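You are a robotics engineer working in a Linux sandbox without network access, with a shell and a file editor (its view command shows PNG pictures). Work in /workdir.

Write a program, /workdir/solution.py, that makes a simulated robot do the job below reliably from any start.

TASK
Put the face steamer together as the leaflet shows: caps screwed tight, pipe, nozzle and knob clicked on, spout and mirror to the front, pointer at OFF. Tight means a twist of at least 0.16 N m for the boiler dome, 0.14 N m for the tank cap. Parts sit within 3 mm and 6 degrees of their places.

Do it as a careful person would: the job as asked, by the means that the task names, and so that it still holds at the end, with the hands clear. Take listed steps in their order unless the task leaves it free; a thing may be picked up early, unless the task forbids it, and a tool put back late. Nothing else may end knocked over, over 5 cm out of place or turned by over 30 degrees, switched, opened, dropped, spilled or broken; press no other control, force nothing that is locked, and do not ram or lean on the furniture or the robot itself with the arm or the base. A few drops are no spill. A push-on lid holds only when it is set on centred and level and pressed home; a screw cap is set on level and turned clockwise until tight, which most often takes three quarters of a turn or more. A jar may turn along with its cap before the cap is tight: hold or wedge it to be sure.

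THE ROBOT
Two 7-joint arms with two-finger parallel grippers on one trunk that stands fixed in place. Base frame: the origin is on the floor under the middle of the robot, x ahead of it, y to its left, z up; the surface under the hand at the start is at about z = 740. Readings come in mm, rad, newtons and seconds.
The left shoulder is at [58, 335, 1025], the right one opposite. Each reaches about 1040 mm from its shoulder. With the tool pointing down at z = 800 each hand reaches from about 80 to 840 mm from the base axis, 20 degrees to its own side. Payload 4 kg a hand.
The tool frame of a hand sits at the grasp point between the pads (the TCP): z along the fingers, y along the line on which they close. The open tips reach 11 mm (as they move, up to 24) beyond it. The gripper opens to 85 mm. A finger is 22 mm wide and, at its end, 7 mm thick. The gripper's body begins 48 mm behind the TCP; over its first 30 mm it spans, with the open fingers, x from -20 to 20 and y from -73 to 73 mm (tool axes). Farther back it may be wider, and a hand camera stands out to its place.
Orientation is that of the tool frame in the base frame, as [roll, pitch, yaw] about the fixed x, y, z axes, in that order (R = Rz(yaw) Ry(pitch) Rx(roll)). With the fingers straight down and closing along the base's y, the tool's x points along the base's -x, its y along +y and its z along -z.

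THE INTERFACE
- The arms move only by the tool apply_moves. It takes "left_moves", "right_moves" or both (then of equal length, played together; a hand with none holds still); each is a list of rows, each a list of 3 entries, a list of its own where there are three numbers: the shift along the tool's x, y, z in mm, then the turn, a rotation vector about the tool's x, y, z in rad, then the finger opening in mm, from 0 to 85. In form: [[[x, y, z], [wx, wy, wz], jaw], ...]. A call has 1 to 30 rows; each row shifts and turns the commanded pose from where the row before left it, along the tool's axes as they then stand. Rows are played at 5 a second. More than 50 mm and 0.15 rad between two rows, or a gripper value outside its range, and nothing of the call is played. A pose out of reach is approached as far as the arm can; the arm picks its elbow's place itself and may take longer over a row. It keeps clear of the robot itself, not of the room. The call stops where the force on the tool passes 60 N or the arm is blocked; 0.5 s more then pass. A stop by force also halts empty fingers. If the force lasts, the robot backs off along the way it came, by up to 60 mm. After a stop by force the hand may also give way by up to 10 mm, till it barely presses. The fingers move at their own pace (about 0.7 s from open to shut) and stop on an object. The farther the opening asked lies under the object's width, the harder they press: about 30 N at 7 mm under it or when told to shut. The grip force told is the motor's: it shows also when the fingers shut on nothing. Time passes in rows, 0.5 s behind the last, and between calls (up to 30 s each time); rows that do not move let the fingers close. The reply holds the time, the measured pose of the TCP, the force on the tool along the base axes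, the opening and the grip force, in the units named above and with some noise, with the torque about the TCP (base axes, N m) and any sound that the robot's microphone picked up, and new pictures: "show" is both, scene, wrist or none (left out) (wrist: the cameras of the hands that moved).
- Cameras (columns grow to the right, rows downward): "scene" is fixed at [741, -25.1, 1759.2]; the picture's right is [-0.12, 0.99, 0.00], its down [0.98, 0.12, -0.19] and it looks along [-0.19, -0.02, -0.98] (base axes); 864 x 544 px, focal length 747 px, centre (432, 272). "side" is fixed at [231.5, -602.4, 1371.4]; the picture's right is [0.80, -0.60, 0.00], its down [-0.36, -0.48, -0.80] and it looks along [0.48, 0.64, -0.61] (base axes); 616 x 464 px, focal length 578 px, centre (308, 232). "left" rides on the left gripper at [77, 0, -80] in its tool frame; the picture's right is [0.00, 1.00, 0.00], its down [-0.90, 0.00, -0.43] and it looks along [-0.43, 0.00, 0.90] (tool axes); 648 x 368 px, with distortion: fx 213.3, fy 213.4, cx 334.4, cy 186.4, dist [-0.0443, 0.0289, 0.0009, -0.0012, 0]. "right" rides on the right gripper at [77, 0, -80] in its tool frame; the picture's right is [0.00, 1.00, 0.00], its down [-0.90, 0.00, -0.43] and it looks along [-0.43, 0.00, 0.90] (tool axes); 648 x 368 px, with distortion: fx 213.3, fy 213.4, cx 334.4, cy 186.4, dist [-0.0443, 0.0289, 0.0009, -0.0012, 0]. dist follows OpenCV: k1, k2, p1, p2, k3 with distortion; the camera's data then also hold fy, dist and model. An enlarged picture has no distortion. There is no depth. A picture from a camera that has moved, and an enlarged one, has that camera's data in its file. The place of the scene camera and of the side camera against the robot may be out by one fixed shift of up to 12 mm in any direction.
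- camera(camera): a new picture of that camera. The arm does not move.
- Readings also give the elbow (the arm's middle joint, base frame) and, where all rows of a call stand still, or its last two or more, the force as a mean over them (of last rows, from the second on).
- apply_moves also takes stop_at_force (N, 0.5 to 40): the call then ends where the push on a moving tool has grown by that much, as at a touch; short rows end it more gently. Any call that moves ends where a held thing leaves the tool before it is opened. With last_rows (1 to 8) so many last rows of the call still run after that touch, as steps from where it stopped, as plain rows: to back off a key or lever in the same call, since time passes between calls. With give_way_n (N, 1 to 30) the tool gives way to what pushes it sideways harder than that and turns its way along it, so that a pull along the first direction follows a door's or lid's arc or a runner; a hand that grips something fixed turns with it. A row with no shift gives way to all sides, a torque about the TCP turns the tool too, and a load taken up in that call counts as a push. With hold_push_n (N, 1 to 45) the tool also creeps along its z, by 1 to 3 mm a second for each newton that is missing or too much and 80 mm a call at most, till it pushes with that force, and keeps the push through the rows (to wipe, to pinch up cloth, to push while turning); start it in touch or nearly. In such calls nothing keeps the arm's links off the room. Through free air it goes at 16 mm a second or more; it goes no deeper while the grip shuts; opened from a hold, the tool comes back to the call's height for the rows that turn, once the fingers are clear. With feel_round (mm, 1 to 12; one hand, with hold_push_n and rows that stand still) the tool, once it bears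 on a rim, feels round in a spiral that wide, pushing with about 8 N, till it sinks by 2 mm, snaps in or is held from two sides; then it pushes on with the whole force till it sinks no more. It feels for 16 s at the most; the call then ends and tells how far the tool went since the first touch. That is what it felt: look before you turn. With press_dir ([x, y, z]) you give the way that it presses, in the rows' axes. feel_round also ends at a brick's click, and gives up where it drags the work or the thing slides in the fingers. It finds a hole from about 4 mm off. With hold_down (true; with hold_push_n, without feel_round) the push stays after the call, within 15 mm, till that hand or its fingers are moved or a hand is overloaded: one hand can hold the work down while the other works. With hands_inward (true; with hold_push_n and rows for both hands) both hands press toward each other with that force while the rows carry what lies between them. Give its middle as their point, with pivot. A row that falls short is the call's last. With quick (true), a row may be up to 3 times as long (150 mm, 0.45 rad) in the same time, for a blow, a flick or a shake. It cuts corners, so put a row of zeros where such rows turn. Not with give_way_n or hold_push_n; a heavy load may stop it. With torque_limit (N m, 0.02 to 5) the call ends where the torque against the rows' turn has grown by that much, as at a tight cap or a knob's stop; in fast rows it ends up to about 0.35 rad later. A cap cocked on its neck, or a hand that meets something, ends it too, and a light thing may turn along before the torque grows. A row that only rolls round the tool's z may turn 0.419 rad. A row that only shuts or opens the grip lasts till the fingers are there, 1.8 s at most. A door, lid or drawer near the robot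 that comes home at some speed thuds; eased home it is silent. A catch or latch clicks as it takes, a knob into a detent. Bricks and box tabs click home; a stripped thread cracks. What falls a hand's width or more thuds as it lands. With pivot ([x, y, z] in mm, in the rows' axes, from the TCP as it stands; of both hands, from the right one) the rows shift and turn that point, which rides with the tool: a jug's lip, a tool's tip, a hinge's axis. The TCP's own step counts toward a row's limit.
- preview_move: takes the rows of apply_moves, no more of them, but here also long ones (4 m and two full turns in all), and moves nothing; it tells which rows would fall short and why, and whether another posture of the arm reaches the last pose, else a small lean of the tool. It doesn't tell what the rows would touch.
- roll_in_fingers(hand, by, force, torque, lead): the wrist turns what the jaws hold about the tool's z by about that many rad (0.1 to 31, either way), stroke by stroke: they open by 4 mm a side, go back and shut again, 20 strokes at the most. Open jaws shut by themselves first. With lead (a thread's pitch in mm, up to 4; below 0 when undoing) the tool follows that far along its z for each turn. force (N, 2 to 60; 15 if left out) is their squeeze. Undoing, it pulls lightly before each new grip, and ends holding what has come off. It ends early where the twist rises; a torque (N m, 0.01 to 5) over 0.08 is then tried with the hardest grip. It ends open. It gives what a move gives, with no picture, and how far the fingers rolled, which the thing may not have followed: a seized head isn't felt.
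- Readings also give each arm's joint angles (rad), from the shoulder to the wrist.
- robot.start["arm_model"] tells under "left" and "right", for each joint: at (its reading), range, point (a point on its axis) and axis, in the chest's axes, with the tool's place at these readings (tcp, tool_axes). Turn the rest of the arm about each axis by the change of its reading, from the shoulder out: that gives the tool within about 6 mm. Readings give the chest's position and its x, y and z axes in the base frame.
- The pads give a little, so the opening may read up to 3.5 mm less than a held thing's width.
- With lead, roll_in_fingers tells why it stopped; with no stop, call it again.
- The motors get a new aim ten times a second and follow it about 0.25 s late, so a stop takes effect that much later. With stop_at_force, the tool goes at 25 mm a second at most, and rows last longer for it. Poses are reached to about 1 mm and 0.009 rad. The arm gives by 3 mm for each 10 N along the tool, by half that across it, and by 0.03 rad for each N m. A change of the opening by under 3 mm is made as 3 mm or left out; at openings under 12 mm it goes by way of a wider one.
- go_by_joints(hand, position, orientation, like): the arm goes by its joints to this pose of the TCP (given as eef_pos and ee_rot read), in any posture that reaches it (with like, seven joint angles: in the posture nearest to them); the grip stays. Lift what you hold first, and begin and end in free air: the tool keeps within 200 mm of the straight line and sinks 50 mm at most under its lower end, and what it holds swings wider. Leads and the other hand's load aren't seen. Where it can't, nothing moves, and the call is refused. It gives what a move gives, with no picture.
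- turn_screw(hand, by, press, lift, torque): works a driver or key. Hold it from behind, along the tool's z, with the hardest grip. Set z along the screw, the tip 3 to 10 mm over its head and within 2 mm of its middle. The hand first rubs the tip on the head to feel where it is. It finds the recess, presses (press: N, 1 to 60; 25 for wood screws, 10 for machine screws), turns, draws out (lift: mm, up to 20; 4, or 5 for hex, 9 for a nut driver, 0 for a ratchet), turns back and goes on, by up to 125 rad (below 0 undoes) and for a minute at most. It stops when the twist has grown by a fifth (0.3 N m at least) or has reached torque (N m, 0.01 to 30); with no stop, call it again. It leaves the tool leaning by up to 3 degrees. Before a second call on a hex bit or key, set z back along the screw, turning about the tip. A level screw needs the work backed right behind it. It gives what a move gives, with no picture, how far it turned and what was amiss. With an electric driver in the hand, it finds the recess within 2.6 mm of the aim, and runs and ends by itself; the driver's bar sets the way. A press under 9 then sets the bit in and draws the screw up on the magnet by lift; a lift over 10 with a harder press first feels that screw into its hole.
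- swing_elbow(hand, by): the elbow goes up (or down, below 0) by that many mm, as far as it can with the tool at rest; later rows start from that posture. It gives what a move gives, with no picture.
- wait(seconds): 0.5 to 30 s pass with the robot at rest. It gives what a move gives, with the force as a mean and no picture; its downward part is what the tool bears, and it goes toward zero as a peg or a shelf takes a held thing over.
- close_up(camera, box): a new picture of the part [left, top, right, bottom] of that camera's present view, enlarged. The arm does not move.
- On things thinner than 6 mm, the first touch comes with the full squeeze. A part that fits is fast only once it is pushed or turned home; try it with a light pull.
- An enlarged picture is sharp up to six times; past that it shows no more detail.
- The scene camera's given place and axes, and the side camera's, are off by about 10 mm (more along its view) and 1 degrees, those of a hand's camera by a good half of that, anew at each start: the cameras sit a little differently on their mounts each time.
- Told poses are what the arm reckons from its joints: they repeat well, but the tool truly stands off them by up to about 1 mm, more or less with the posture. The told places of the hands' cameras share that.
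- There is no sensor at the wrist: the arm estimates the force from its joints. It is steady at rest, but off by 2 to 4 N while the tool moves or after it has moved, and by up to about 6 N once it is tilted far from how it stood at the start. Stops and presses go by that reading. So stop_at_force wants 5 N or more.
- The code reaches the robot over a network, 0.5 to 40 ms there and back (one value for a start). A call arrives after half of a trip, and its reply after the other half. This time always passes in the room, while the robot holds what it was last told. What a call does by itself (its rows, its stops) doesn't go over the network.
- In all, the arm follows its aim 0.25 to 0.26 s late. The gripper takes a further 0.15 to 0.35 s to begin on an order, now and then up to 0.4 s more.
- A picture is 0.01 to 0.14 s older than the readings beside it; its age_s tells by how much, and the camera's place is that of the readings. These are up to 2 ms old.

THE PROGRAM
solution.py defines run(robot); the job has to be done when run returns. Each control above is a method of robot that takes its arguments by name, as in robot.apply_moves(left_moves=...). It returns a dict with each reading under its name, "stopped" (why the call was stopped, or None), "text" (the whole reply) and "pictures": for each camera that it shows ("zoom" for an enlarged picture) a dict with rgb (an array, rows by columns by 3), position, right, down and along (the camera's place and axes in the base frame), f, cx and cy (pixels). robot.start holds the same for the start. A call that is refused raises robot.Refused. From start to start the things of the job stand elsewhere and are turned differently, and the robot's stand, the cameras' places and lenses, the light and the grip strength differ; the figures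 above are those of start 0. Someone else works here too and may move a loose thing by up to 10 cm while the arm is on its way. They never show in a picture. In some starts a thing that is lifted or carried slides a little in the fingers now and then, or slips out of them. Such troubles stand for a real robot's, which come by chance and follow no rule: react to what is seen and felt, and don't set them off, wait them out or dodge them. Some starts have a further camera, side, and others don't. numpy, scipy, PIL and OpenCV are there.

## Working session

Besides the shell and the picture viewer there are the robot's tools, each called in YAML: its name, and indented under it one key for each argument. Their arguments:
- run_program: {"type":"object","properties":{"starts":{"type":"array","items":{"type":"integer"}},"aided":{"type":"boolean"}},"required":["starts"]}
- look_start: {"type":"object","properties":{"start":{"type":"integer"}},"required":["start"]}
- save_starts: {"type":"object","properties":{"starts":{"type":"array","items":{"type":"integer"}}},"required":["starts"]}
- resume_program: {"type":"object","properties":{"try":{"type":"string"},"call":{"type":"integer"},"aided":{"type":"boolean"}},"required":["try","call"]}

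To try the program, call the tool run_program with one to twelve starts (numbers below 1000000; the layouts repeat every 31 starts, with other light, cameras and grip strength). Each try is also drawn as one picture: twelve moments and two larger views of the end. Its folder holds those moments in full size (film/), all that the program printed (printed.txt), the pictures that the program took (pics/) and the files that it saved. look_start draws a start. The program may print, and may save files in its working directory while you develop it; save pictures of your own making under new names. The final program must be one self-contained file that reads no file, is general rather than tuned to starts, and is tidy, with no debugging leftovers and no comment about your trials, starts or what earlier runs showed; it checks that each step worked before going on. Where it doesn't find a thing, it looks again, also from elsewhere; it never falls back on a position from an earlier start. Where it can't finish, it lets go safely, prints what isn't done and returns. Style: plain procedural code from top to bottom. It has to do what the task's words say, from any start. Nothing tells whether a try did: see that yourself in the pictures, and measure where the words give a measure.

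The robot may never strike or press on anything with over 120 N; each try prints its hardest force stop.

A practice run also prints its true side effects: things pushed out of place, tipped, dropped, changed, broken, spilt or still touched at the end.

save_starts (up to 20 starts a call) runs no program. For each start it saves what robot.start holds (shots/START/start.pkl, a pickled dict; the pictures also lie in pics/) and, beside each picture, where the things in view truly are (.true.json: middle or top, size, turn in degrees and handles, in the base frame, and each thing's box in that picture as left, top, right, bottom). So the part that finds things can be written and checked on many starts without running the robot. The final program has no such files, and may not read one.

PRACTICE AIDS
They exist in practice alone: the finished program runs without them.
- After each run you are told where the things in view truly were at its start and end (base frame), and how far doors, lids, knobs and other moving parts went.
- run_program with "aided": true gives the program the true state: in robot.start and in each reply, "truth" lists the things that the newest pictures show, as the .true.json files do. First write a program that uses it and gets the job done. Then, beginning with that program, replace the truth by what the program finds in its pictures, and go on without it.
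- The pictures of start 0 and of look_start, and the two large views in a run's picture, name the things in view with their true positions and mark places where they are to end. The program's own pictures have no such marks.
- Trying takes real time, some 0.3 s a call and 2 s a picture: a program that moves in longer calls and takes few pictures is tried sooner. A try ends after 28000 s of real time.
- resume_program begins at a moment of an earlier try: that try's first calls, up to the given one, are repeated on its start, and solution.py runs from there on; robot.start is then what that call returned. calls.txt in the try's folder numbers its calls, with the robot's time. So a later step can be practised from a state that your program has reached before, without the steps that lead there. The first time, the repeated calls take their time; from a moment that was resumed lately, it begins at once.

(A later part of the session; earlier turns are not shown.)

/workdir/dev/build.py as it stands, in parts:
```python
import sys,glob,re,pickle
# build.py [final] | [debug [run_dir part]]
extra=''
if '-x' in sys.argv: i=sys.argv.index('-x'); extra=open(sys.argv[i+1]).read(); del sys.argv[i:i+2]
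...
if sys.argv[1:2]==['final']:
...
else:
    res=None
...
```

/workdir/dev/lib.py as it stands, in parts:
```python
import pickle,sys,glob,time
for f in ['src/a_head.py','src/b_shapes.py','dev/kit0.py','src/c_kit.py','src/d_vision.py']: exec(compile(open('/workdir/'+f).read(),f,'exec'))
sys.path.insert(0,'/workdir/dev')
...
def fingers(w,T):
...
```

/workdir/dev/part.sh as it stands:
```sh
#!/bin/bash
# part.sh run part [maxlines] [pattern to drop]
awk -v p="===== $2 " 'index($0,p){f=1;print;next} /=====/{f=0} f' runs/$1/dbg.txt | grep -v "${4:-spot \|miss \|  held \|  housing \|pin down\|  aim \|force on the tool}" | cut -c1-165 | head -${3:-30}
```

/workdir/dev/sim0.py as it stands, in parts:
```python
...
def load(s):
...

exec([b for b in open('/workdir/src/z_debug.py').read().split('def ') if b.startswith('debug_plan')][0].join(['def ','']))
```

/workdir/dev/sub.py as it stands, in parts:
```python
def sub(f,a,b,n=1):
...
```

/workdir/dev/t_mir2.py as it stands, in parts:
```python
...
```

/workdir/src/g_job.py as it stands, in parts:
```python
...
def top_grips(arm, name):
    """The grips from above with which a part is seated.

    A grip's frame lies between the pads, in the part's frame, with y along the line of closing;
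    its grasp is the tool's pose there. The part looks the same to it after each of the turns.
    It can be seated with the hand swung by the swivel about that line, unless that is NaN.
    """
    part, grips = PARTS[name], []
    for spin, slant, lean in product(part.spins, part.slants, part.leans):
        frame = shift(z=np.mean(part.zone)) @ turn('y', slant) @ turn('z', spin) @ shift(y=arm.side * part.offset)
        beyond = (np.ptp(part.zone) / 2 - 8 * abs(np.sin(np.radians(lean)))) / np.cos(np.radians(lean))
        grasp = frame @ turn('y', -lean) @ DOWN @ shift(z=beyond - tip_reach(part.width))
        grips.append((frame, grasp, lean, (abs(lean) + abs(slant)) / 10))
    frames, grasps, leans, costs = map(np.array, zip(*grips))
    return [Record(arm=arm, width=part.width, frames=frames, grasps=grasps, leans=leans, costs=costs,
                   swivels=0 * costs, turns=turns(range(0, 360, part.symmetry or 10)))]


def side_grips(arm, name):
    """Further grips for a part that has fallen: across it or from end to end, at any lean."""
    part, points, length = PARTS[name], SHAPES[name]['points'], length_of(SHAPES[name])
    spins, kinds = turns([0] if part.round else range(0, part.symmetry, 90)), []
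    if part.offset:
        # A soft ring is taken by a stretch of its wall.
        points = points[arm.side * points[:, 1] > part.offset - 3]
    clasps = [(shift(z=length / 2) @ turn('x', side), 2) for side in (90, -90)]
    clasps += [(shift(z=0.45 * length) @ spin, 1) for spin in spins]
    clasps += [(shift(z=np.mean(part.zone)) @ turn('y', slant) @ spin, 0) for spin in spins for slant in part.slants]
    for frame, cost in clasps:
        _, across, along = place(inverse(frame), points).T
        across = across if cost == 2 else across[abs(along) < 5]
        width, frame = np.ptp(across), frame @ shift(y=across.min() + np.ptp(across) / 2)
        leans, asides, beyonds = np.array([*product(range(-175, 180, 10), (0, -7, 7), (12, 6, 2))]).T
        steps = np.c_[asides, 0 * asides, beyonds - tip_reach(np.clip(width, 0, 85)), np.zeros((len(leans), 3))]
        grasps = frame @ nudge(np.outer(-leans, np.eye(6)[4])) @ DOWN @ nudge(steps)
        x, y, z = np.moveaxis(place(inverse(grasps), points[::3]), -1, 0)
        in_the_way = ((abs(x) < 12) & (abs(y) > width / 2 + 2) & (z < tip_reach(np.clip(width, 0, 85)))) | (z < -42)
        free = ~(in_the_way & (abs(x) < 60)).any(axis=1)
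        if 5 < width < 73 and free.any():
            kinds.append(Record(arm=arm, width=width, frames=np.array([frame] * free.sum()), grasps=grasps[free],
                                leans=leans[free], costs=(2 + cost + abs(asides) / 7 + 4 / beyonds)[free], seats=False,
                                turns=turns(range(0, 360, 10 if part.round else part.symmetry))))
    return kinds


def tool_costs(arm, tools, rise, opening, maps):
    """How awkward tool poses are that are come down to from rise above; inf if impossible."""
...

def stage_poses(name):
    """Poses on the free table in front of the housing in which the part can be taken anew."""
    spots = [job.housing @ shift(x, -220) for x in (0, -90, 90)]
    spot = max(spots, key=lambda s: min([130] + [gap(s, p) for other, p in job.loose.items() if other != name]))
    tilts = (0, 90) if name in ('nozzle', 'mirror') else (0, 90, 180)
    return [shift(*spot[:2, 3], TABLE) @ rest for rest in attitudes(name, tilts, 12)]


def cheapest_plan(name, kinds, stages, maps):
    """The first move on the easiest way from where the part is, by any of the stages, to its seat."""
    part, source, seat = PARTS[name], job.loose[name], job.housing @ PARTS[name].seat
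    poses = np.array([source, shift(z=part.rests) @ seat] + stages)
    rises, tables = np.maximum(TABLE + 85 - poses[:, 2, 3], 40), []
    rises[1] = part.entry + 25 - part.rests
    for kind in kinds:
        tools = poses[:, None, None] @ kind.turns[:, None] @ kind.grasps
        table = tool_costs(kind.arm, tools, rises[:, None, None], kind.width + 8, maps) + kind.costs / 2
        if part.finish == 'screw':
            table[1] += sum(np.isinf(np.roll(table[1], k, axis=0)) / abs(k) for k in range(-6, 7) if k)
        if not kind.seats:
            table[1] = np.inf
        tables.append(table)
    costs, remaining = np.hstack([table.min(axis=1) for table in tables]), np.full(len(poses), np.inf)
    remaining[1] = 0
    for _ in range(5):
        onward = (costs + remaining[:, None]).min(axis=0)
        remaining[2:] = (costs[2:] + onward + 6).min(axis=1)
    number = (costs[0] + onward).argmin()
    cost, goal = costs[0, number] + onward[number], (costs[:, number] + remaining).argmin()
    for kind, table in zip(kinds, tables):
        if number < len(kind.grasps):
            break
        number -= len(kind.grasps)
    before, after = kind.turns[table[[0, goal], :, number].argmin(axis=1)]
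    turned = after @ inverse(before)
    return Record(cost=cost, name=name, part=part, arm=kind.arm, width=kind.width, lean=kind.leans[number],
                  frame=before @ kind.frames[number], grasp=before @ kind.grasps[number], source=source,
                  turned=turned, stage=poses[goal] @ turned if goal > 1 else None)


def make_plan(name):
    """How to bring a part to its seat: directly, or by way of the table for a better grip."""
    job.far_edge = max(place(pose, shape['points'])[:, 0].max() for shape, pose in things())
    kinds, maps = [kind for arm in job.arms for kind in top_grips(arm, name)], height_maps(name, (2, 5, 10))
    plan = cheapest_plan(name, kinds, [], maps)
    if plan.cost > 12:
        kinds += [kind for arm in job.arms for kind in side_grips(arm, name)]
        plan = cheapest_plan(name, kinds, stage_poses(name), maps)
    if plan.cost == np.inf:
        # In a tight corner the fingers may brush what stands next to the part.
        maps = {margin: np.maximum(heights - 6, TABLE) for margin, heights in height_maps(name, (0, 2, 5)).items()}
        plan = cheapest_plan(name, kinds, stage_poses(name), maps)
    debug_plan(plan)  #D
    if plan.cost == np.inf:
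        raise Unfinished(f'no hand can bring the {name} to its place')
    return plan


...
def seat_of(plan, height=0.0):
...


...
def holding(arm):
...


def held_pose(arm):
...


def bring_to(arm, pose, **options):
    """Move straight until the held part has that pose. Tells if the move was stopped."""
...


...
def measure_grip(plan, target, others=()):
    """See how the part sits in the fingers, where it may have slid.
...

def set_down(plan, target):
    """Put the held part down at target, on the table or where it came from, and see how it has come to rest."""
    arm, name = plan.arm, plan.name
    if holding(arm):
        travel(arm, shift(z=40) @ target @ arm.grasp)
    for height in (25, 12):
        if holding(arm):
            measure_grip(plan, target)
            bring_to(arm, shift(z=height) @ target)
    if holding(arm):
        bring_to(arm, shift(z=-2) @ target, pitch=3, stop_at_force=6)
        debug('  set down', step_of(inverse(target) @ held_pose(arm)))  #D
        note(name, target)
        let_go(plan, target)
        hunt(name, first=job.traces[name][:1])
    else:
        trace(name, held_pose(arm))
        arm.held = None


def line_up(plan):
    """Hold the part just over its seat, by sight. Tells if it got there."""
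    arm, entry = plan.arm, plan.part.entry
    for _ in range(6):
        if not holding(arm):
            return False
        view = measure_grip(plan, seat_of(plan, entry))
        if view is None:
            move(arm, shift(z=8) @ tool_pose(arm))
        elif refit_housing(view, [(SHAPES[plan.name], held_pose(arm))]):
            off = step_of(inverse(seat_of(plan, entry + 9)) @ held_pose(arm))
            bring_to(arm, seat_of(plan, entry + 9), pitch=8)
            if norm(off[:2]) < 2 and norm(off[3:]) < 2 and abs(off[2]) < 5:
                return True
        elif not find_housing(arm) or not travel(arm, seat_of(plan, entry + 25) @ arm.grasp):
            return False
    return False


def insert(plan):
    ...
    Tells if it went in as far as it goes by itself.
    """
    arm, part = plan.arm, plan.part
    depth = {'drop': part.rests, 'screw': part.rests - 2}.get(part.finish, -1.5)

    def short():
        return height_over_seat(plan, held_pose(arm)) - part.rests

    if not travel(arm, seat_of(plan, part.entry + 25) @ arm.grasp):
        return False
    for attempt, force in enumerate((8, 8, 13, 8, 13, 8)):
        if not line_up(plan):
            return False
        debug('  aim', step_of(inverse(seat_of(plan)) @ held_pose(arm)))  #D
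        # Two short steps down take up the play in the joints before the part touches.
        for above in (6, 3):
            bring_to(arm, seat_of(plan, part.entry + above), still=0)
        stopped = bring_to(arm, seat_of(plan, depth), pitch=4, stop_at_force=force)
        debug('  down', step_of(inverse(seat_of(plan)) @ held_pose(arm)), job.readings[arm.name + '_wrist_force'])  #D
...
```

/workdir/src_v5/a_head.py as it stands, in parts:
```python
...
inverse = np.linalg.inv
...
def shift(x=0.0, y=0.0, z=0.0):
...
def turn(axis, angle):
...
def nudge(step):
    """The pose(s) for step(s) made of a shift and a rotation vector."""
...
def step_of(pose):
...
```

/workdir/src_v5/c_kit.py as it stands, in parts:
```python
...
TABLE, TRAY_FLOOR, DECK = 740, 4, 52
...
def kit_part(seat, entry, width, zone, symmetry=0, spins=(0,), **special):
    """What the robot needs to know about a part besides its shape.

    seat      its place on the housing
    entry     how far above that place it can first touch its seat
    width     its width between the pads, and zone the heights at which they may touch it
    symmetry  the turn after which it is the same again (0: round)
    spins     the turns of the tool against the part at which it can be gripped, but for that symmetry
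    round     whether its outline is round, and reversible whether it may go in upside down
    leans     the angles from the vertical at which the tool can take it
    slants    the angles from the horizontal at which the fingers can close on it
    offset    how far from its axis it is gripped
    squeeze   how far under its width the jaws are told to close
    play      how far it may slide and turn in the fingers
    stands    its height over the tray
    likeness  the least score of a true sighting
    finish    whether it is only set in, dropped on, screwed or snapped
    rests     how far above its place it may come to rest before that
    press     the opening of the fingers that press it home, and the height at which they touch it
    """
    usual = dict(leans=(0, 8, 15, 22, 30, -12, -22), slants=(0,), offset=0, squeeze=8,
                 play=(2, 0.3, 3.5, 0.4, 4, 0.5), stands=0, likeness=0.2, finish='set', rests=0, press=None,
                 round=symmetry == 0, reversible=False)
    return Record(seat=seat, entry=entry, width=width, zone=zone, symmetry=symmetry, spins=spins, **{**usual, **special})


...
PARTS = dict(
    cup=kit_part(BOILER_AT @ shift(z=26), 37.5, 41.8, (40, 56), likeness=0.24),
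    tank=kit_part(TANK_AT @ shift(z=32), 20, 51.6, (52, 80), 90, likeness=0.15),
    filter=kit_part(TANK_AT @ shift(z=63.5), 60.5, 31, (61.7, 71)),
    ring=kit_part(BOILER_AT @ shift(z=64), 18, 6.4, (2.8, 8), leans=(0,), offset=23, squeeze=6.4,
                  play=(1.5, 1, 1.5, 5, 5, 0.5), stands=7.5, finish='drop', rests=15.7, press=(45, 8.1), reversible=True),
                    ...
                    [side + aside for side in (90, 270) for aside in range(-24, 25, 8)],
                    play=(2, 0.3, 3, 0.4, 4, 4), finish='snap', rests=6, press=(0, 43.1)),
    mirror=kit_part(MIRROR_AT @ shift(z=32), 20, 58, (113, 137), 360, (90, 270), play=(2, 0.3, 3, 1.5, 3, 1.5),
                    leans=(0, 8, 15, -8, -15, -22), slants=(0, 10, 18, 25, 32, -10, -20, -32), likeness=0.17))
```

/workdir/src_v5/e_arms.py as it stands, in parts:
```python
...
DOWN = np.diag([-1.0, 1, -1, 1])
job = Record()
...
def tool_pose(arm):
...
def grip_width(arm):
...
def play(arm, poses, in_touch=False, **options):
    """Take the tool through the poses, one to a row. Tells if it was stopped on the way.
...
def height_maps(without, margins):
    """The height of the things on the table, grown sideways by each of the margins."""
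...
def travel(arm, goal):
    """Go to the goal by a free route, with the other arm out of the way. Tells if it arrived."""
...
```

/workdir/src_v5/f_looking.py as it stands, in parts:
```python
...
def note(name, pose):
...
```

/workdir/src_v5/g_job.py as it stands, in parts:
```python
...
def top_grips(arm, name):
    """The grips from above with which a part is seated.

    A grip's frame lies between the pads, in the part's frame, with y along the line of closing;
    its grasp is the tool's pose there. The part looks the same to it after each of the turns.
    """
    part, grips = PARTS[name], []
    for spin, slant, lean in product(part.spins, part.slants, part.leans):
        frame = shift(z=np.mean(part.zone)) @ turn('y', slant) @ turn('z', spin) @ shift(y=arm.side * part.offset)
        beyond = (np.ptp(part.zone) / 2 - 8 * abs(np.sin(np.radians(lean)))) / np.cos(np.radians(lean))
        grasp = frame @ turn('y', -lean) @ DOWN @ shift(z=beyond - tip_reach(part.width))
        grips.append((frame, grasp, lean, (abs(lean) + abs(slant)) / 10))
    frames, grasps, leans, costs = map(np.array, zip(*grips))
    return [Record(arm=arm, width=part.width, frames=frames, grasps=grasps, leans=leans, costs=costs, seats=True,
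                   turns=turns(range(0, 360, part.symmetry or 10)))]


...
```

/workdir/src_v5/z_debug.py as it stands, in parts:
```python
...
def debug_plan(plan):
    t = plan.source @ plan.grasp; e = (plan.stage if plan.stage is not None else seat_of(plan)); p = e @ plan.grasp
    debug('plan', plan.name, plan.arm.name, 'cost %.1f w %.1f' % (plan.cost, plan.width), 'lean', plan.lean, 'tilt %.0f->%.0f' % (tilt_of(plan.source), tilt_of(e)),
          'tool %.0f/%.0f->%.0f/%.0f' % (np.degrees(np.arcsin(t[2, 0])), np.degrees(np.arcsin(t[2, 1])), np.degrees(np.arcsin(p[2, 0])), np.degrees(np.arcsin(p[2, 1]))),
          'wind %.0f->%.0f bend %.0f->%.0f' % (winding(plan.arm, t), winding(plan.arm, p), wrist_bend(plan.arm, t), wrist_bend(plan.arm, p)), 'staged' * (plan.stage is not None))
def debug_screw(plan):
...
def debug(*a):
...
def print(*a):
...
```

```bash
cd /workdir && cp src_v5/g_job.py src/ && python3 - <<'E'
exec(open('dev/sub.py').read())
sub('g_job.py', """    its grasp is the tool's pose there. The part looks the same to it after each of the turns.
""", """    its grasp is the tool's pose there, and seated that pose when the part reaches its seat, which
    costs seating besides. The part looks the same to the grip after each of the turns.
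""")
sub('g_job.py', """    return [Record(arm=arm, width=part.width, frames=frames, grasps=grasps, leans=leans, costs=costs, seats=True,
                   turns=turns(range(0, 360, part.symmetry or 10)))]
""", """    return [Record(arm=arm, width=part.width, frames=frames, grasps=grasps, leans=leans, costs=costs,
                   seated=grasps, seating=0 * costs, turns=turns(range(0, 360, part.symmetry or 10)))]
""")
sub('g_job.py', '''    """Further grips for a part that has fallen: across it or from end to end, at any lean."""
''', '''    """Further grips for a part that has fallen: across it or from end to end, at any lean.

    They only serve to turn it over, but for those on the rim of the mirror, which can swivel in them.
    """
''')
sub('g_job.py', """        if 5 < width < 73 and free.any():
            kinds.append(Record(arm=arm, width=width, frames=np.array([frame] * free.sum()), grasps=grasps[free],
                                leans=leans[free], costs=(2 + cost + abs(asides) / 7 + 4 / beyonds)[free], seats=False,
                                turns=turns(range(0, 360, 10 if part.round else part.symmetry))))
""", """        swivels = (abs(leans) <= 65) & (name == 'mirror' and width > 50)
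        if 5 < width < 73 and free.any():
            kinds.append(Record(arm=arm, width=width, frames=np.array([frame] * free.sum()), grasps=grasps[free],
                                leans=leans[free], costs=(2 + cost + abs(asides) / 7 + 4 / beyonds)[free],
                                seated=frame @ DOWN @ nudge(steps[free]), seating=np.where(swivels, 6, np.inf)[free],
                                turns=turns(range(0, 360, 10 if part.round else part.symmetry))))
""")
sub('g_job.py', """def stage_poses(name):
    \"\"\"Poses on the free table in front of the housing in which the part can be taken anew.\"\"\"
""", """def stage_poses(name, tilts):
    \"\"\"Poses of the part at these tilts on the free table in front of the housing.\"\"\"
""")
sub('g_job.py', """    tilts = (0, 90) if name in ('nozzle', 'mirror') else (0, 90, 180)
""", "")
sub('g_job.py', """        table = tool_costs(kind.arm, tools, rises[:, None, None], kind.width + 8, maps) + kind.costs / 2
""", """        tools[1] = poses[1] @ kind.turns[:, None] @ kind.seated
        table = tool_costs(kind.arm, tools, rises[:, None, None], kind.width + 8, maps) + kind.costs / 2
        table[1] += kind.seating
""")
sub('g_job.py', """        if not kind.seats:
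            table[1] = np.inf
""", "")
sub('g_job.py', """                  turned=turned, stage=poses[goal] @ turned if goal > 1 else None)
""", """                  turned=turned, stage=poses[goal] @ turned if goal > 1 else None, swivels=kind.seating[number] > 0)
""")
sub('g_job.py', """    if plan.cost > 12:
        kinds += [kind for arm in job.arms for kind in side_grips(arm, name)]
        plan = cheapest_plan(name, kinds, stage_poses(name), maps)
    if plan.cost == np.inf:
        # In a tight corner the fingers may brush what stands next to the part.
        maps = {margin: np.maximum(heights - 6, TABLE) for margin, heights in height_maps(name, (0, 2, 5)).items()}
        plan = cheapest_plan(name, kinds, stage_poses(name), maps)
""", """    if plan.cost > 12:
        kinds += [kind for arm in job.arms for kind in side_grips(arm, name)]
        plan = cheapest_plan(name, kinds, stage_poses(name, PARTS[name].lies), maps)
    if plan.cost == np.inf:
        # In a tight corner the fingers may brush what stands next to the part.
        maps = {margin: np.maximum(heights - 6, TABLE) for margin, heights in height_maps(name, (0, 2, 5)).items()}
        job.far_edge += 60
        plan = cheapest_plan(name, kinds, stage_poses(name, PARTS[name].lies), maps)
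""")
sub('c_kit.py', """    stands    its height over the tray
""", """    stands    its height over the tray, and lies the tilts at which it can be left on the table
""")
sub('c_kit.py', """stands=0, likeness=0.2, finish='set', rests=0, press=None,
                 round=symmetry == 0, reversible=False)""", """stands=0, lies=(0, 90, 180), likeness=0.2, finish='set', rests=0,
                 press=None, round=symmetry == 0, reversible=False)""")
sub('c_kit.py', """play=(2, 0.3, 3, 0.4, 4, 4), finish='snap', rests=6, press=(0, 43.1)),""", """play=(2, 0.3, 3, 0.4, 4, 4), lies=(0, 90), finish='snap', rests=6, press=(0, 43.1)),""")
sub('c_kit.py', """                    leans=(0, 8, 15, -8, -15, -22), slants=(0, 10, 18, 25, 32, -10, -20, -32), likeness=0.17))""", """                    leans=(0, 8, 15, -8, -15, -22), slants=(0, 10, 18, 25, 32, -10, -20, -32), lies=(90,),
                    likeness=0.17))""")
sub('g_job.py', '''def set_down(plan, target):
    """Put the held part down at target, on the table or where it came from, and see how it has come to rest."""
    arm, name = plan.arm, plan.name
''', '''def touch_down(plan, target):
    """Lower the held part until it bears on the ground at target. Tells if it is still held."""
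    arm = plan.arm
''')
sub('g_job.py', '''        debug('  set down', step_of(inverse(target) @ held_pose(arm)))  #D
        note(name, target)
''', '''        debug('  set down', step_of(inverse(target) @ held_pose(arm)), job.readings[arm.name + '_wrist_force'])  #D
    return holding(arm)


def set_down(plan, target):
    """Put the held part down at target, on the table or where it came from, and see how it has come to rest."""
    arm, name = plan.arm, plan.name
    if touch_down(plan, target):
        note(name, target)
''')
sub('g_job.py', '''def line_up(plan):
''', '''def swivel(plan):
    """Stand the held mirror on the table and raise the hand round it, so that it comes to hang from the fingers."""
    arm, stages = plan.arm, np.array(stage_poses(plan.name, [0]))
    swings = np.array([plan.frame @ turn('y', a) @ inverse(plan.frame) for a in np.linspace(0, plan.lean, 20)])
    costs = tool_costs(arm, stages[:, None] @ swings @ plan.grasp, 40, plan.width, height_maps(plan.name, (2, 5, 10)))
    stage = stages[np.minimum(costs, 50).sum(axis=1).argmin()]
    if touch_down(plan, stage):
        pressed = shift(z=-2) @ held_pose(arm)
        play(arm, [*pressed @ swings @ arm.grasp])
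        debug('  swivelled', step_of(inverse(pressed @ swings[-1] @ arm.grasp) @ tool_pose(arm)), job.readings[arm.name + '_wrist_force'], grip_width(arm))  #D
        plan.source, plan.grasp, arm.grasp = stage, swings[-1] @ plan.grasp, swings[-1] @ arm.grasp
        bring_to(arm, shift(z=15) @ stage)
        measure_grip(plan, stage)


def line_up(plan):
''')
sub('g_job.py', '''    if not travel(arm, seat_of(plan, part.entry + 25) @ arm.grasp):
        return False
    for attempt''', '''    if plan.swivels:
        swivel(plan)
    if not (holding(arm) and travel(arm, seat_of(plan, part.entry + 25) @ arm.grasp)):
        return False
    for attempt''')
sub('z_debug.py', """'staged' * (plan.stage is not None))""", """'staged' if plan.stage is not None else 'swivel' * int(plan.swivels))""")
E
export OMP_NUM_THREADS=1; (python3 dev/t_mir2.py 0 1 2 3 4 5 6 7 8 9 > /tmp/a.txt 2>&1 &  python3 dev/t_mir2.py 10 11 12 13 14 15 16 17 18 19 > /tmp/b.txt 2>&1; wait); cat /tmp/a.txt /tmp/b.txt
```

```text
0 up right 22.4 w 58.1 l85 tilt 90->90 tool 5/-0->5/-0 wind 117->33 | right 12.3 w 58.1 l65 tilt 90->0 tool 25/-0->-55/25 wind 55->189 6s
0 down right 13.2 w 58.1 l-55 tilt 90->0 tool -35/0->48/25 wind 136->25 3s
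1 up left 21.3 w 58.0 l55 tilt 90->0 tool 35/-0->-55/0 wind 86->165 3s
1 down left 25.3 w 58.1 l115 tilt 90->90 tool -25/-0->-25/-0 wind 34->154 | right 12.9 w 58.1 l-65 tilt 90->0 tool -25/0->55/25 wind 116->40 6s
2 up right 19.8 w 58.1 l85 tilt 90->90 tool 5/-0->5/-0 wind 41->46 | left 11.0 w 58.0 l65 tilt 90->0 tool 25/-0->-65/0 wind 34->162 6s
2 down right 13.9 w 58.1 l55 tilt 90->0 tool 35/-0->-48/-25 wind 44->208 3s
3 up right 28.5 w 58.1 l85 tilt 90->90 tool 5/-0->5/-0 wind 73->19 | left 19.2 w 58.1 l65 tilt 90->0 tool 25/-0->-50/-32 wind 52->188 6s
3 down right 24.0 w 58.1 l55 tilt 90->90 tool 35/-0->35/-0 wind 48->38 | left 14.3 w 58.1 l-65 tilt 90->0 tool -25/0->50/-32 wind 127->30 6s
4 up right 27.6 w 58.1 l95 tilt 90->90 tool -5/-0->-5/-0 wind 20->59 | right 16.9 w 58.1 l65 tilt 90->0 tool 25/-0->-60/18 wind 43->193 5s
4 down left 13.5 w 58.1 l-55 tilt 90->0 tool -35/0->44/-32 wind 35->28 3s
5 up left 16.4 w 58.1 l65 tilt 90->0 tool 25/-0->-63/-10 wind 168->163 3s
5 down left 16.9 w 58.1 l-55 tilt 90->0 tool -35/0->44/-32 wind 70->23 3s
6 up left 13.7 w 58.1 l65 tilt 90->0 tool 25/-0->-63/-10 wind 125->167 3s
6 down right 12.8 w 58.1 l-55 tilt 90->0 tool -35/0->51/18 wind 133->27 3s
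7 up right 13.4 w 58.1 l45 tilt 90->0 tool 45/-0->-42/18 wind 23->129 3s
7 down right 21.5 w 58.1 l-55 tilt 90->0 tool -35/0->51/18 wind 166->35 3s
8 up left 25.4 w 58.1 l-65 tilt 90->0 tool -25/0->50/32 wind 24->31 3s
8 down right 18.3 w 58.1 l-65 tilt 90->0 tool -25/0->50/32 wind 104->28 3s
9 up left 16.9 w 58.1 l65 tilt 90->0 tool 25/-0->-58/-20 wind 141->175 3s
9 down right 15.3 w 58.1 l55 tilt 90->0 tool 35/-0->-48/-25 wind 53->197 3s
10 up right 21.9 w 58.1 l85 tilt 90->90 tool 5/-0->5/-0 wind 117->38 | right 11.5 w 58.1 l65 tilt 90->0 tool 25/-0->-55/25 wind 63->176 6s
10 down right 12.4 w 58.1 l-55 tilt 90->0 tool -35/0->48/25 wind 141->33 3s
11 up left inf w 58.0 l0 tilt 90->0 tool 90/-0->0/0 wind 46->25 5s
11 down left inf w 58.0 l0 tilt 90->0 tool -90/0->0/0 wind 246->25 5s
12 up right 20.1 w 58.1 l85 tilt 90->90 tool 5/-0->5/-0 wind 29->62 | right 11.0 w 58.1 l65 tilt 90->0 tool 25/-0->-60/18 wind 36->179 6s
12 down right 12.8 w 58.1 l65 tilt 90->0 tool 25/-0->-55/-25 wind 41->209 3s
13 up right 12.4 w 58.1 l65 tilt 90->0 tool 25/-0->-55/25 wind 72->190 3s
13 down right 14.2 w 58.1 l55 tilt 90->0 tool 35/-0->-44/-32 wind 41->201 3s
14 up right 15.0 w 58.1 l65 tilt 90->0 tool 25/-0->-50/32 wind 48->202 3s
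14 down left 14.1 w 58.1 l-55 tilt 90->0 tool -35/0->50/-20 wind 64->24 3s
15 up right 28.8 w 58.1 l-95 tilt 90->90 tool 5/0->5/0 wind 31->148 | right 17.9 w 58.1 l65 tilt 90->0 tool 25/-0->-55/25 wind 21->194 6s
15 down right 17.3 w 58.1 l55 tilt 90->0 tool 35/-0->-44/-32 wind 54->197 3s
16 up right 18.5 w 58.1 l-65 tilt 90->0 tool -25/0->55/-25 wind 135->20 3s
16 down right 14.3 w 58.1 l-55 tilt 90->0 tool -35/0->51/18 wind 133->20 3s
17 up right 13.1 w 58.1 l45 tilt 90->0 tool 45/-0->-40/25 wind 19->166 3s
17 down right 21.3 w 58.1 l-55 tilt 90->0 tool -35/0->51/18 wind 156->31 3s
18 up right 16.1 w 58.0 l-65 tilt 90->0 tool -25/0->65/0 wind 115->-28 3s
18 down right 14.3 w 58.1 l-65 tilt 90->0 tool -25/0->63/10 wind 120->39 3s
19 up left 14.0 w 58.1 l65 tilt 90->0 tool 25/-0->-58/-20 wind 144->166 3s
19 down right 12.7 w 58.1 l55 tilt 90->0 tool 35/-0->-48/-25 wind 45->189 3s
```

```bash
cd /workdir && python3 dev/build.py debug runs/022_start157 mirror -x dev/x_mirror.py
```

```text
resume at call 378
1830 lines
```

resume_program:
  try: "022_start157"
  call: 378
  aided: true

```text
start 157: the program ran to its end; ended at 945 s after 89 calls; force stops 0; side effects: none; picture: runs/023_start157/film.png
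truly, at the start (base frame, mm): steamer housing middle [593.0, 50.0, 772.0], turned -92.0 degrees; boiler cup middle [515.0, 267.0, 772.0], turned -92.0 degrees; sealing ring middle [715.0, 383.0, 755.0], turned -92.0 degrees; herb basket middle [710.0, 258.0, 759.0], turned -92.0 degrees; cucumber chunk middle [667.0, 320.0, 764.0], turned -92.0 degrees; water tank middle [511.0, -258.0, 790.0], turned -90.0 degrees; filter cartridge middle [611.0, -138.0, 779.0], turned -90.0 degrees; battery pack middle [611.0, -258.0, 772.0], turned -90.0 degrees; scent vial middle [561.0, -198.0, 768.0], turned -90.0 degrees; stem mirror middle [708.0, -263.0, 821.0], turned -90.0 degrees; boiler dome middle [525.0, 391.0, 783.0], turned -92.0 degrees; steam pipe middle [610.0, 258.0, 771.0], turned -92.0 degrees; nozzle head middle [622.0, 393.0, 769.0], turned -127.0 degrees; tank cap middle [511.0, -138.0, 758.0], turned -90.0 degrees; timer knob middle [706.0, -133.0, 753.0], turned -40.0 degrees; blue boiler tray middle [617.0, 322.0, 746.0], turned -92.0 degrees
truly, at the end (base frame, mm): steamer housing middle [593.0, 50.0, 772.0], turned -92.0 degrees; boiler cup middle [609.0, 102.0, 794.0], turned -109.0 degrees; sealing ring middle [609.0, 102.0, 808.0], turned -121.0 degrees; herb basket middle [609.0, 101.0, 817.0], turned -115.0 degrees; cucumber chunk middle [609.0, 102.0, 826.0], turned -115.0 degrees; water tank middle [613.0, -6.0, 818.0], turned -3.0 degrees; filter cartridge middle [612.0, -5.0, 839.0], turned -83.0 degrees; battery pack middle [545.0, -8.0, 794.0], turned -93.0 degrees; scent vial middle [547.0, 52.0, 796.0], turned -62.0 degrees; stem mirror middle [656.0, 46.0, 849.0], turned -92.0 degrees; boiler dome middle [610.0, 101.0, 832.0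], turned 75.0 degrees; steam pipe middle [610.0, 101.0, 882.0], turned -105.0 degrees; nozzle head middle [600.0, 102.0, 921.0], turned -93.0 degrees; tank cap middle [613.0, -6.0, 866.0], turned 47.0 degrees; timer knob middle [545.0, 110.0, 801.0], turned -94.0 degrees; blue boiler tray middle [618.0, 322.0, 746.0], turned -92.0 degrees
mirror* 272
```

```bash
cd /workdir; dev/part.sh 023_start157 mirror 70 "spot \|miss \|  housing \|pin down"
```

```text
[378 667] ===== mirror real 1382 cpu 1
[378 667] plan mirror right cost 7.4 w 58.0 lean 0 tilt 0->0 tool 0/10->0/10 wind -1->30 bend 74->79 
[383 680]   hover 0.54 [ 1.03 -0.1  -0.06 -0.19 -0.28 -0.02] true-est [0.5 0.3 0.5] tilt 1/2 yaw -0
[386 686]   grip 56.80 23.30 [ 0.45  1.46  0.43 -0.35  0.56  0.02]
[388 689]    ! DROPPED mirror [ 696.92 -216.61  779.05]
[397 708] inspect mirror [ 736. -148.  744.] score 0.26 [ 700.88 -248.28  749.48] true-est [ 1.5  0.2 -2.6] tilt 87/87 yaw -0
[403 748] inspect mirror [ 624. -260.  744.] score 0.04 [ 606.54 -326.03  741.5 ] true-est [115.2 153.8 -67.5] tilt 87/2 yaw 7
[409 789] inspect mirror [ 698.65 -214.85  744.  ] score 0.30 [ 702.22 -248.94  745.61] true-est [ 0.9  0.8 -0.1] tilt 87/86 yaw -0
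[409 789] plan mirror right cost 26.6 w 9.5 lean -85 tilt 86->90 tool -1/12->-5/0 wind 128->173 bend 48->48 staged
[413 826]   hover 0.61 [ 0.05 -0.58 -0.16 -0.11 -0.07  0.5 ] true-est [ 0.4  0.5 -0.3] tilt 87/87 yaw -0
[416 830]   grip 10.00 29.70 [ 0.51 -0.05  0.17  0.05 -0.13  0.04]
[419 837]   held 0.73 [-0.1  -0.04  0.12 -0.18  0.02  1.46]
[419 837]   held 0.73 [-0.14 -0.05  0.14 -0.2   0.09  1.67]
[419 837]        chose 0.73 w 10.00 true-est [0.3 0.1 0.2] tilt 91/90 yaw 0
[421 838]   held 0.71 [ 0.13  0.22 -0.21  0.37  0.15 -0.07]
[421 838]   held 0.71 [ 0.3   0.27 -0.24  0.42 -0.09 -0.12]
[421 838]        chose 0.71 w 10.00 true-est [-0.1 -0.1  0.5] tilt 91/90 yaw -1
[423 842]   set down [ 0.32  0.59  1.6   0.65  0.05 -0.18] [1.5, -1.8, 3.9]
[432 863] inspect mirror [373.53  58.68 740.  ] score 0.31 [335.89  -5.75 743.09] true-est [ 0.6 -0.9  0.3] tilt 90/89 yaw 0
[432 863] plan mirror left cost 11.0 w 58.0 lean 65 tilt 89->0 tool 24/-1->-65/0 wind 40->162 bend 37->50 swivel
[436 900]   hover 0.60 [-0.42 -0.74  0.02 -0.45  0.02  0.32] true-est [ 0.  -1.2  0.3] tilt 90/90 yaw 0
[439 905]   grip 58.00 28.80 [-0.06 -0.05 -0.95 -0.09  0.12  0.05]
[442 911]   held 0.69 [-0.08  0.03 -0.36 -0.08  0.95  0.16]
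[442 911]   held 0.74 [-0.46  0.02 -0.55 -0.05  1.63  0.36]
[442 911]        chose 0.74 w 58.00 true-est [ 0.9  2.3 -0.4] tilt 0/2 yaw 0
[444 912]   held 0.75 [-0.01 -0.2   0.09 -0.01  0.14  0.05]
[444 912]   held 0.75 [ 0.   -0.21  0.13 -0.    0.27  0.08]
[444 912]        chose 0.75 w 58.00 true-est [1.  1.9 0.4] tilt 1/0 yaw 0
[446 916]   set down [-0.27  0.01  0.11  0.15 -0.02 -0.05] [-2.2, -0.6, 2.3]
[447 920]   swivelled [-0.51  0.58 -0.12  0.05  0.03  0.09] [-2.4, 1.7, 5.0] 58.00
[449 921]   held 0.26 [ 0.65 -0.01  0.11 -0.6  -1.56  0.42]
[449 921]   held 0.78 [ 1.36  0.2   2.11 -0.75 -0.35  0.35]
[449 921]        chose 0.78 w 58.00 true-est [ 0.5 -0.1 -0.5] tilt 1/1 yaw -0
[451 925]   held 0.65 [ 0.15  0.87 -0.14 -0.11 -0.01 -0.1 ]
[451 925]   held 0.66 [ 0.47  0.85 -0.55 -0.11  0.31 -0.08]
[451 925]        chose 0.66 w 58.00 true-est [ 0.1 -0.6  0.9] tilt 0/0 yaw 0
[453 927]   held 0.66 [ 0.47 -0.52  0.18 -0.03  0.18  0.14]
[453 927]   held 0.66 [ 0.3  -0.54  0.41 -0.03  0.01  0.14]
[453 927]        chose 0.66 w 58.00 true-est [-0.1 -1.   0.4] tilt 0/0 yaw 0
[454 928]   aim [-0.21  1.42 29.33  0.22  0.02 -0.29]
[457 932]   down [-0.24  0.33 -0.17  0.11 -0.03 -0.17] [-1.5, -0.7, 3.4]
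[464 938]   check 0.58/0.41 [-0.35 -1.33 -0.24 -2.64  0.02  0.05] [-0.65 -2.57  1.79 -2.59  0.37 -0.92] true-est [ 2.7 -0.2 -0.2] tilt 3/0 yaw 0
[464 938] The mirror is in place.
[465 945] end real 1940 cpu 122
```

```bash
cd /workdir && ls runs | sed 's/_start.*//' | uniq -c | tr '\n' ' '; echo; for r in runs/01[6-9]_* runs/02*; do [ -f $r/dbg.txt ] && echo "$r $(awk 'index($0,"===== mirror "){f=1} f' $r/dbg.txt | grep -E "  check " | tail -1 | cut -c1-170) n=$(awk 'index($0,"===== mirror "){f=1} f' $r/dbg.txt | grep -cE "  check ")"; done | grep check | sed 's/runs.//'; ls runs/023_start157 runs/023_start157/film; cat start0/pics/000_scene.true.json 2>/dev/null | head -5
```

```text
      1 002       1 003       1 004       1 005       1 006       1 007       1 008       8 009       1 010       2 011       1 012       4 013       4 014       8 015       2 016      12 017       8 018       8 019      12 020       1 021      12 022       1 023 
018_start93 [1355 3590]   check 0.52/0.57 [-0.02 -0.56  0.56  0.45 -0.31  1.61] [ 0.05 -1.95  0.51 -0.11 -0.33  1.62] true-est [-1.   1.8  0.6] tilt 0/0 yaw 2 n=1
018_start95 [1317 3205]   check 0.40/0.00 [ 0.02  0.06 -0.23 -0.85  0.17 -0.33] [-0.03  1.91  7.74 -3.95  0.52  0.83] true-est [ 0.2 -1.3  1.1] tilt 2/0 yaw 0 n=1
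018_start99 [1299 3375]   check 0.54/0.36 [ 0.28 -0.7  -0.79  1.23  0.03  0.05] [-0.67 -1.23  2.85  1.84  0.81 -0.63] true-est [-1.7 -0.8 -0.3] tilt 1/0 yaw 0 n=11
019_start101 [632 1319]   check 0.24/0.25 [-0.04  0.88 -0.25 -0.99 -0.26 -0.13] [ 0.28  1.13 -0.33 -0.87 -0.42 -0.1 ] true-est [ 2.7  1.3 -0.1] tilt 1/0 yaw 0 n=1
019_start102 [606 1222]   check 0.56/0.58 [ 0.41 -0.88 -0.34 -1.33 -0.01  0.07] [ 0.74 -1.3  -0.49 -1.56 -0.17  0.05] true-est [ 2.1 -1.1 -0.2] tilt 1/0 yaw 0 n=1
019_start103 [645 1347]   check 0.51/0.55 [ 0.25 -0.85 -0.19 -1.46 -0.04  0.25] [ 0.58 -1.4  -0.4  -1.77 -0.2   0.22] true-est [ 1.7 -1.2 -0.2] tilt 1/0 yaw -0 n=1
019_start104 [734 1444]   check 0.40/0.42 [-0.16  0.04 -0.04 -1.76 -0.04  0.01] [-0.07 -0.54 -0.16 -2.17 -0.12  0.05] true-est [ 2.7  0.8 -0.1] tilt 3/0 yaw -1 n=2
019_start105 [579 1113]   check 0.34/0.35 [-0.07  0.31 -0.12  2.01  0.14  0.1 ] [ 0.2   0.9  -0.37  2.36 -0.01  0.01] true-est [-1.1  0.4 -0.1] tilt 2/0 yaw -0 n=4
019_start106 [550 1056]   check 0.46/0.49 [ 0.27 -0.77 -0.2  -1.19  0.02  0.09] [ 0.49 -1.35 -0.4  -1.51 -0.1   0.07] true-est [ 1.3 -0.6 -0.4] tilt 1/0 yaw -0 n=1
019_start107 [575 1151]   check 0.61/0.62 [ 0.02 -0.82 -0.2  -1.13 -0.18  0.34] [ 0.12 -1.13 -0.31 -1.31 -0.23  0.31] true-est [ 2.2  0.3 -0.2] tilt 1/0 yaw -0 n=1
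019_start108 [2874 6974]   check 0.30/0.34 [-0.11 -0.06  0.78 -1.64  2.13 -0.1 ] [-0.79 -1.26  1.82 -1.59  2.03  0.38] true-est [ 2.  -4.9 -0.4] tilt 4/0 yaw 0 n=12
020_start124 [618 1099]   check 0.55/0.59 [ 0.43 -0.75 -0.05 -1.37 -0.07  0.44] [ 0.78 -1.25 -0.16 -1.64 -0.24  0.4 ]  n=1
020_start125 [391 686]   check 0.54/0.59 [ 0.03 -0.71 -0.25 -2.32 -0.25  0.15] [ 0.35 -1.42 -0.48 -2.71 -0.43  0.09]  n=1
020_start127 [456 732]   check 0.29/0.30 [-0.01  0.89  0.14 -0.63  0.21 -0.28] [ 0.3   1.22  0.33 -0.52  0.1  -0.23]  n=1
020_start128 [412 743]   check 0.52/0.57 [-0.46 -1.28  0.07 -2.25 -0.03  0.42] [-0.84 -2.17 -0.39 -2.83  0.13  0.53]  n=2
020_start132 [454 745]   check 0.32/0.35 [-0.34  0.73 -0.04  2.35  0.14 -0.19] [-0.08  1.39 -0.34  2.74 -0.01 -0.24]  n=1
020_start135 [428 738]   check 0.37/0.38 [-0.2  -0.03 -0.09 -1.78 -0.06 -0.18] [-0.17 -0.9  -0.23 -2.37 -0.11 -0.07]  n=2
020_start138 [517 958]   check 0.47/0.53 [ 0.08 -0.72  0.04 -2.12 -0.12  0.08] [ 0.22 -1.76 -0.21 -2.72 -0.21  0.01]  n=2
020_start139 [416 723]   check 0.31/0.25 [ 0.22  0.5   0.07  0.3   0.05 -0.02] [ 0.6   0.56  1.61  0.06 -0.01 -0.22]  n=1
020_start140 [506 809]   check 0.29/0.30 [ 0.1   0.77  0.24  0.65  0.21 -0.21] [ 0.33  1.03  0.27  0.75  0.11 -0.19]  n=1
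020_start141 [432 722]   check 0.59/0.60 [ 0.05 -0.78 -0.31 -0.07 -0.21  0.2 ] [ 0.2  -1.05 -0.4  -0.21 -0.29  0.19]  n=1
020_start142 [414 702]   check 0.58/0.38 [-0.5  -1.18  0.14 -2.56  0.02  0.11] [-1.09 -2.21  3.42 -2.1   0.57 -0.83]  n=5
020_start143 [394 672]   check 0.33/0.34 [ 0.28  0.33 -0.25 -0.59  0.05 -0.05] [ 0.47  0.6  -0.32 -0.46 -0.05 -0.05]  n=1
022_start156 [405 722]   check 0.50/0.54 [ 0.06 -0.76 -0.43 -1.34 -0.24  0.89] [ 0.36 -1.32 -0.76 -1.68 -0.42  0.86] true-est [ 2.  -0.3 -0.7] tilt 1/0 yaw 1 n=5
022_start157 [686 1642]   check 0.59/0.62 [ 0.08 -1.07 -0.27 -1.51  0.08  0.17] [ 0.09 -1.46 -0.42 -1.71  0.08  0.17] true-est [ 0.5 -1.4 -0.4] tilt 1/0 yaw 0 n=1
022_start158 [551 1308]   check 0.29/0.29 [-0.17  0.55 -0.06  2.08 -0.06 -0.28] [ 0.1   0.87 -0.06  2.22 -0.19 -0.24] true-est [-2.7  0.4  0.3] tilt 2/0 yaw -0 n=1
022_start159 [458 850]   check 0.39/0.41 [-0.03  0.33 -0.09  1.93  0.16  0.08] [ 0.32  0.97 -0.33  2.29 -0.03  0.05] true-est [-2.3 -0.5  0.1] tilt 2/0 yaw 0 n=1
022_start160 [575 1306]   check 0.56/0.59 [ 0.38 -0.83 -0.3  -0.14  0.01  0.31] [ 0.8  -1.32 -0.42 -0.39 -0.2   0.25] true-est [ 0.9  0.5 -0.3] tilt 0/0 yaw 0 n=1
022_start161 [620 1323]   check 0.62/0.64 [ 0.62 -0.76 -0.02 -1.15 -0.11  0.22] [ 0.96 -1.03 -0.06 -1.27 -0.27  0.19] true-est [ 1.4 -1.3  0.2] tilt 1/0 yaw 0 n=5
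022_start163 [690 1616]   check 0.51/0.32 [ 0.51 -0.55 -0.22 -1.44 -0.01  0.6 ] [ 1.2  -0.56  2.   -0.5  -0.2   1.81] true-est [ 0.9 -1.2 -0.7] tilt 2/0 yaw 0 n=1
022_start166 [504 937]   check 0.54/0.58 [ 0.16 -0.74 -0.17 -1.4  -0.27  0.51] [ 0.43 -1.37 -0.37 -1.75 -0.42  0.46] true-est [ 2.1  0.4 -0.1] tilt 1/0 yaw 1 n=1
022_start170 [776 1731]   check 0.55/0.59 [ 0.42 -0.68 -0.22 -2.24 -0.23  0.29] [ 0.86 -1.37 -0.36 -2.6  -0.46  0.2 ] true-est [ 2.6 -0.7 -0.1] tilt 3/0 yaw 0 n=9
022_start171 [565 1190]   check 0.57/0.61 [-0.35 -0.74 -0.2  -2.29 -0.1   0.05] [-0.42 -1.36 -0.36 -2.63 -0.07  0.02] true-est [ 2.9  0.3 -0.4] tilt 3/0 yaw -0 n=2
023_start157 [464 938]   check 0.58/0.41 [-0.35 -1.33 -0.24 -2.64  0.02  0.05] [-0.65 -2.57  1.79 -2.59  0.37 -0.92] true-est [ 2.7 -0.2 -0.2] tilt 3/0 yaw 0 n=1
runs/023_start157:
calls.txt
dbg.txt
film
film.png
heat_391_mirror.png
log.pkl
pics
printed.txt
solution.py

runs/023_start157/film:
00_0s.png
01_46s.png
02_80s.png
03_118s.png
04_179s.png
05_226s.png
06_317s.png
07_396s.png
08_543s.png
09_740s.png
10_823s.png
11_945s.png
```

```bash
cd /workdir && python3 - <<'E'
import json,glob
for f in sorted(glob.glob('shots/0/pics/*.true.json'))[:4]:
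    for t in json.load(open(f))['things']:
        if 'mirror' in t['name'] or 'leaflet' in t['name'] or 'housing' in t['name']: print(f[-22:],t)
E
```

```text
ics/000_left.true.json {'name': 'steamer housing', 'centre': [642.0, 15.0, 772.0], 'size': [210.0, 150.0, 64.0], 'yaw': -91.0, 'tilt': 0, 'foot_top_z': [740.0, 804.0], 'box': [144, 181, 277, 260]}
ics/000_left.true.json {'name': 'stem mirror', 'centre': [717.0, -309.0, 821.0], 'size': [58.0, 10.0, 154.0], 'yaw': -91.0, 'tilt': 1, 'foot_top_z': [744.0, 898.0], 'box': [-30, 249, 71, 318]}
cs/000_right.true.json {'name': 'steamer housing', 'centre': [642.0, 15.0, 772.0], 'size': [210.0, 150.0, 64.0], 'yaw': -91.0, 'tilt': 0, 'foot_top_z': [740.0, 804.0], 'box': [354, 192, 460, 260]}
cs/000_right.true.json {'name': 'stem mirror', 'centre': [717.0, -309.0, 821.0], 'size': [58.0, 10.0, 154.0], 'yaw': -91.0, 'tilt': 1, 'foot_top_z': [744.0, 898.0], 'box': [232, 251, 266, 306]}
cs/000_scene.true.json {'name': 'steamer housing', 'centre': [642.0, 15.0, 772.0], 'size': [210.0, 150.0, 64.0], 'yaw': -91.0, 'tilt': 0, 'foot_top_z': [740.0, 804.0], 'box': [402, 277, 575, 411]}
cs/000_scene.true.json {'name': 'stem mirror', 'centre': [717.0, -309.0, 821.0], 'size': [58.0, 10.0, 154.0], 'yaw': -91.0, 'tilt': 1, 'foot_top_z': [744.0, 898.0], 'box': [187, 359, 242, 374]}
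ics/000_side.true.json {'name': 'steamer housing', 'centre': [642.0, 15.0, 772.0], 'size': [210.0, 150.0, 64.0], 'yaw': -91.0, 'tilt': 0, 'foot_top_z': [740.0, 804.0], 'box': [211, 195, 348, 309]}
ics/000_side.true.json {'name': 'stem mirror', 'centre': [717.0, -309.0, 821.0], 'size': [58.0, 10.0, 154.0], 'yaw': -91.0, 'tilt': 1, 'foot_top_z': [744.0, 898.0], 'box': [452, 268, 493, 351]}
```

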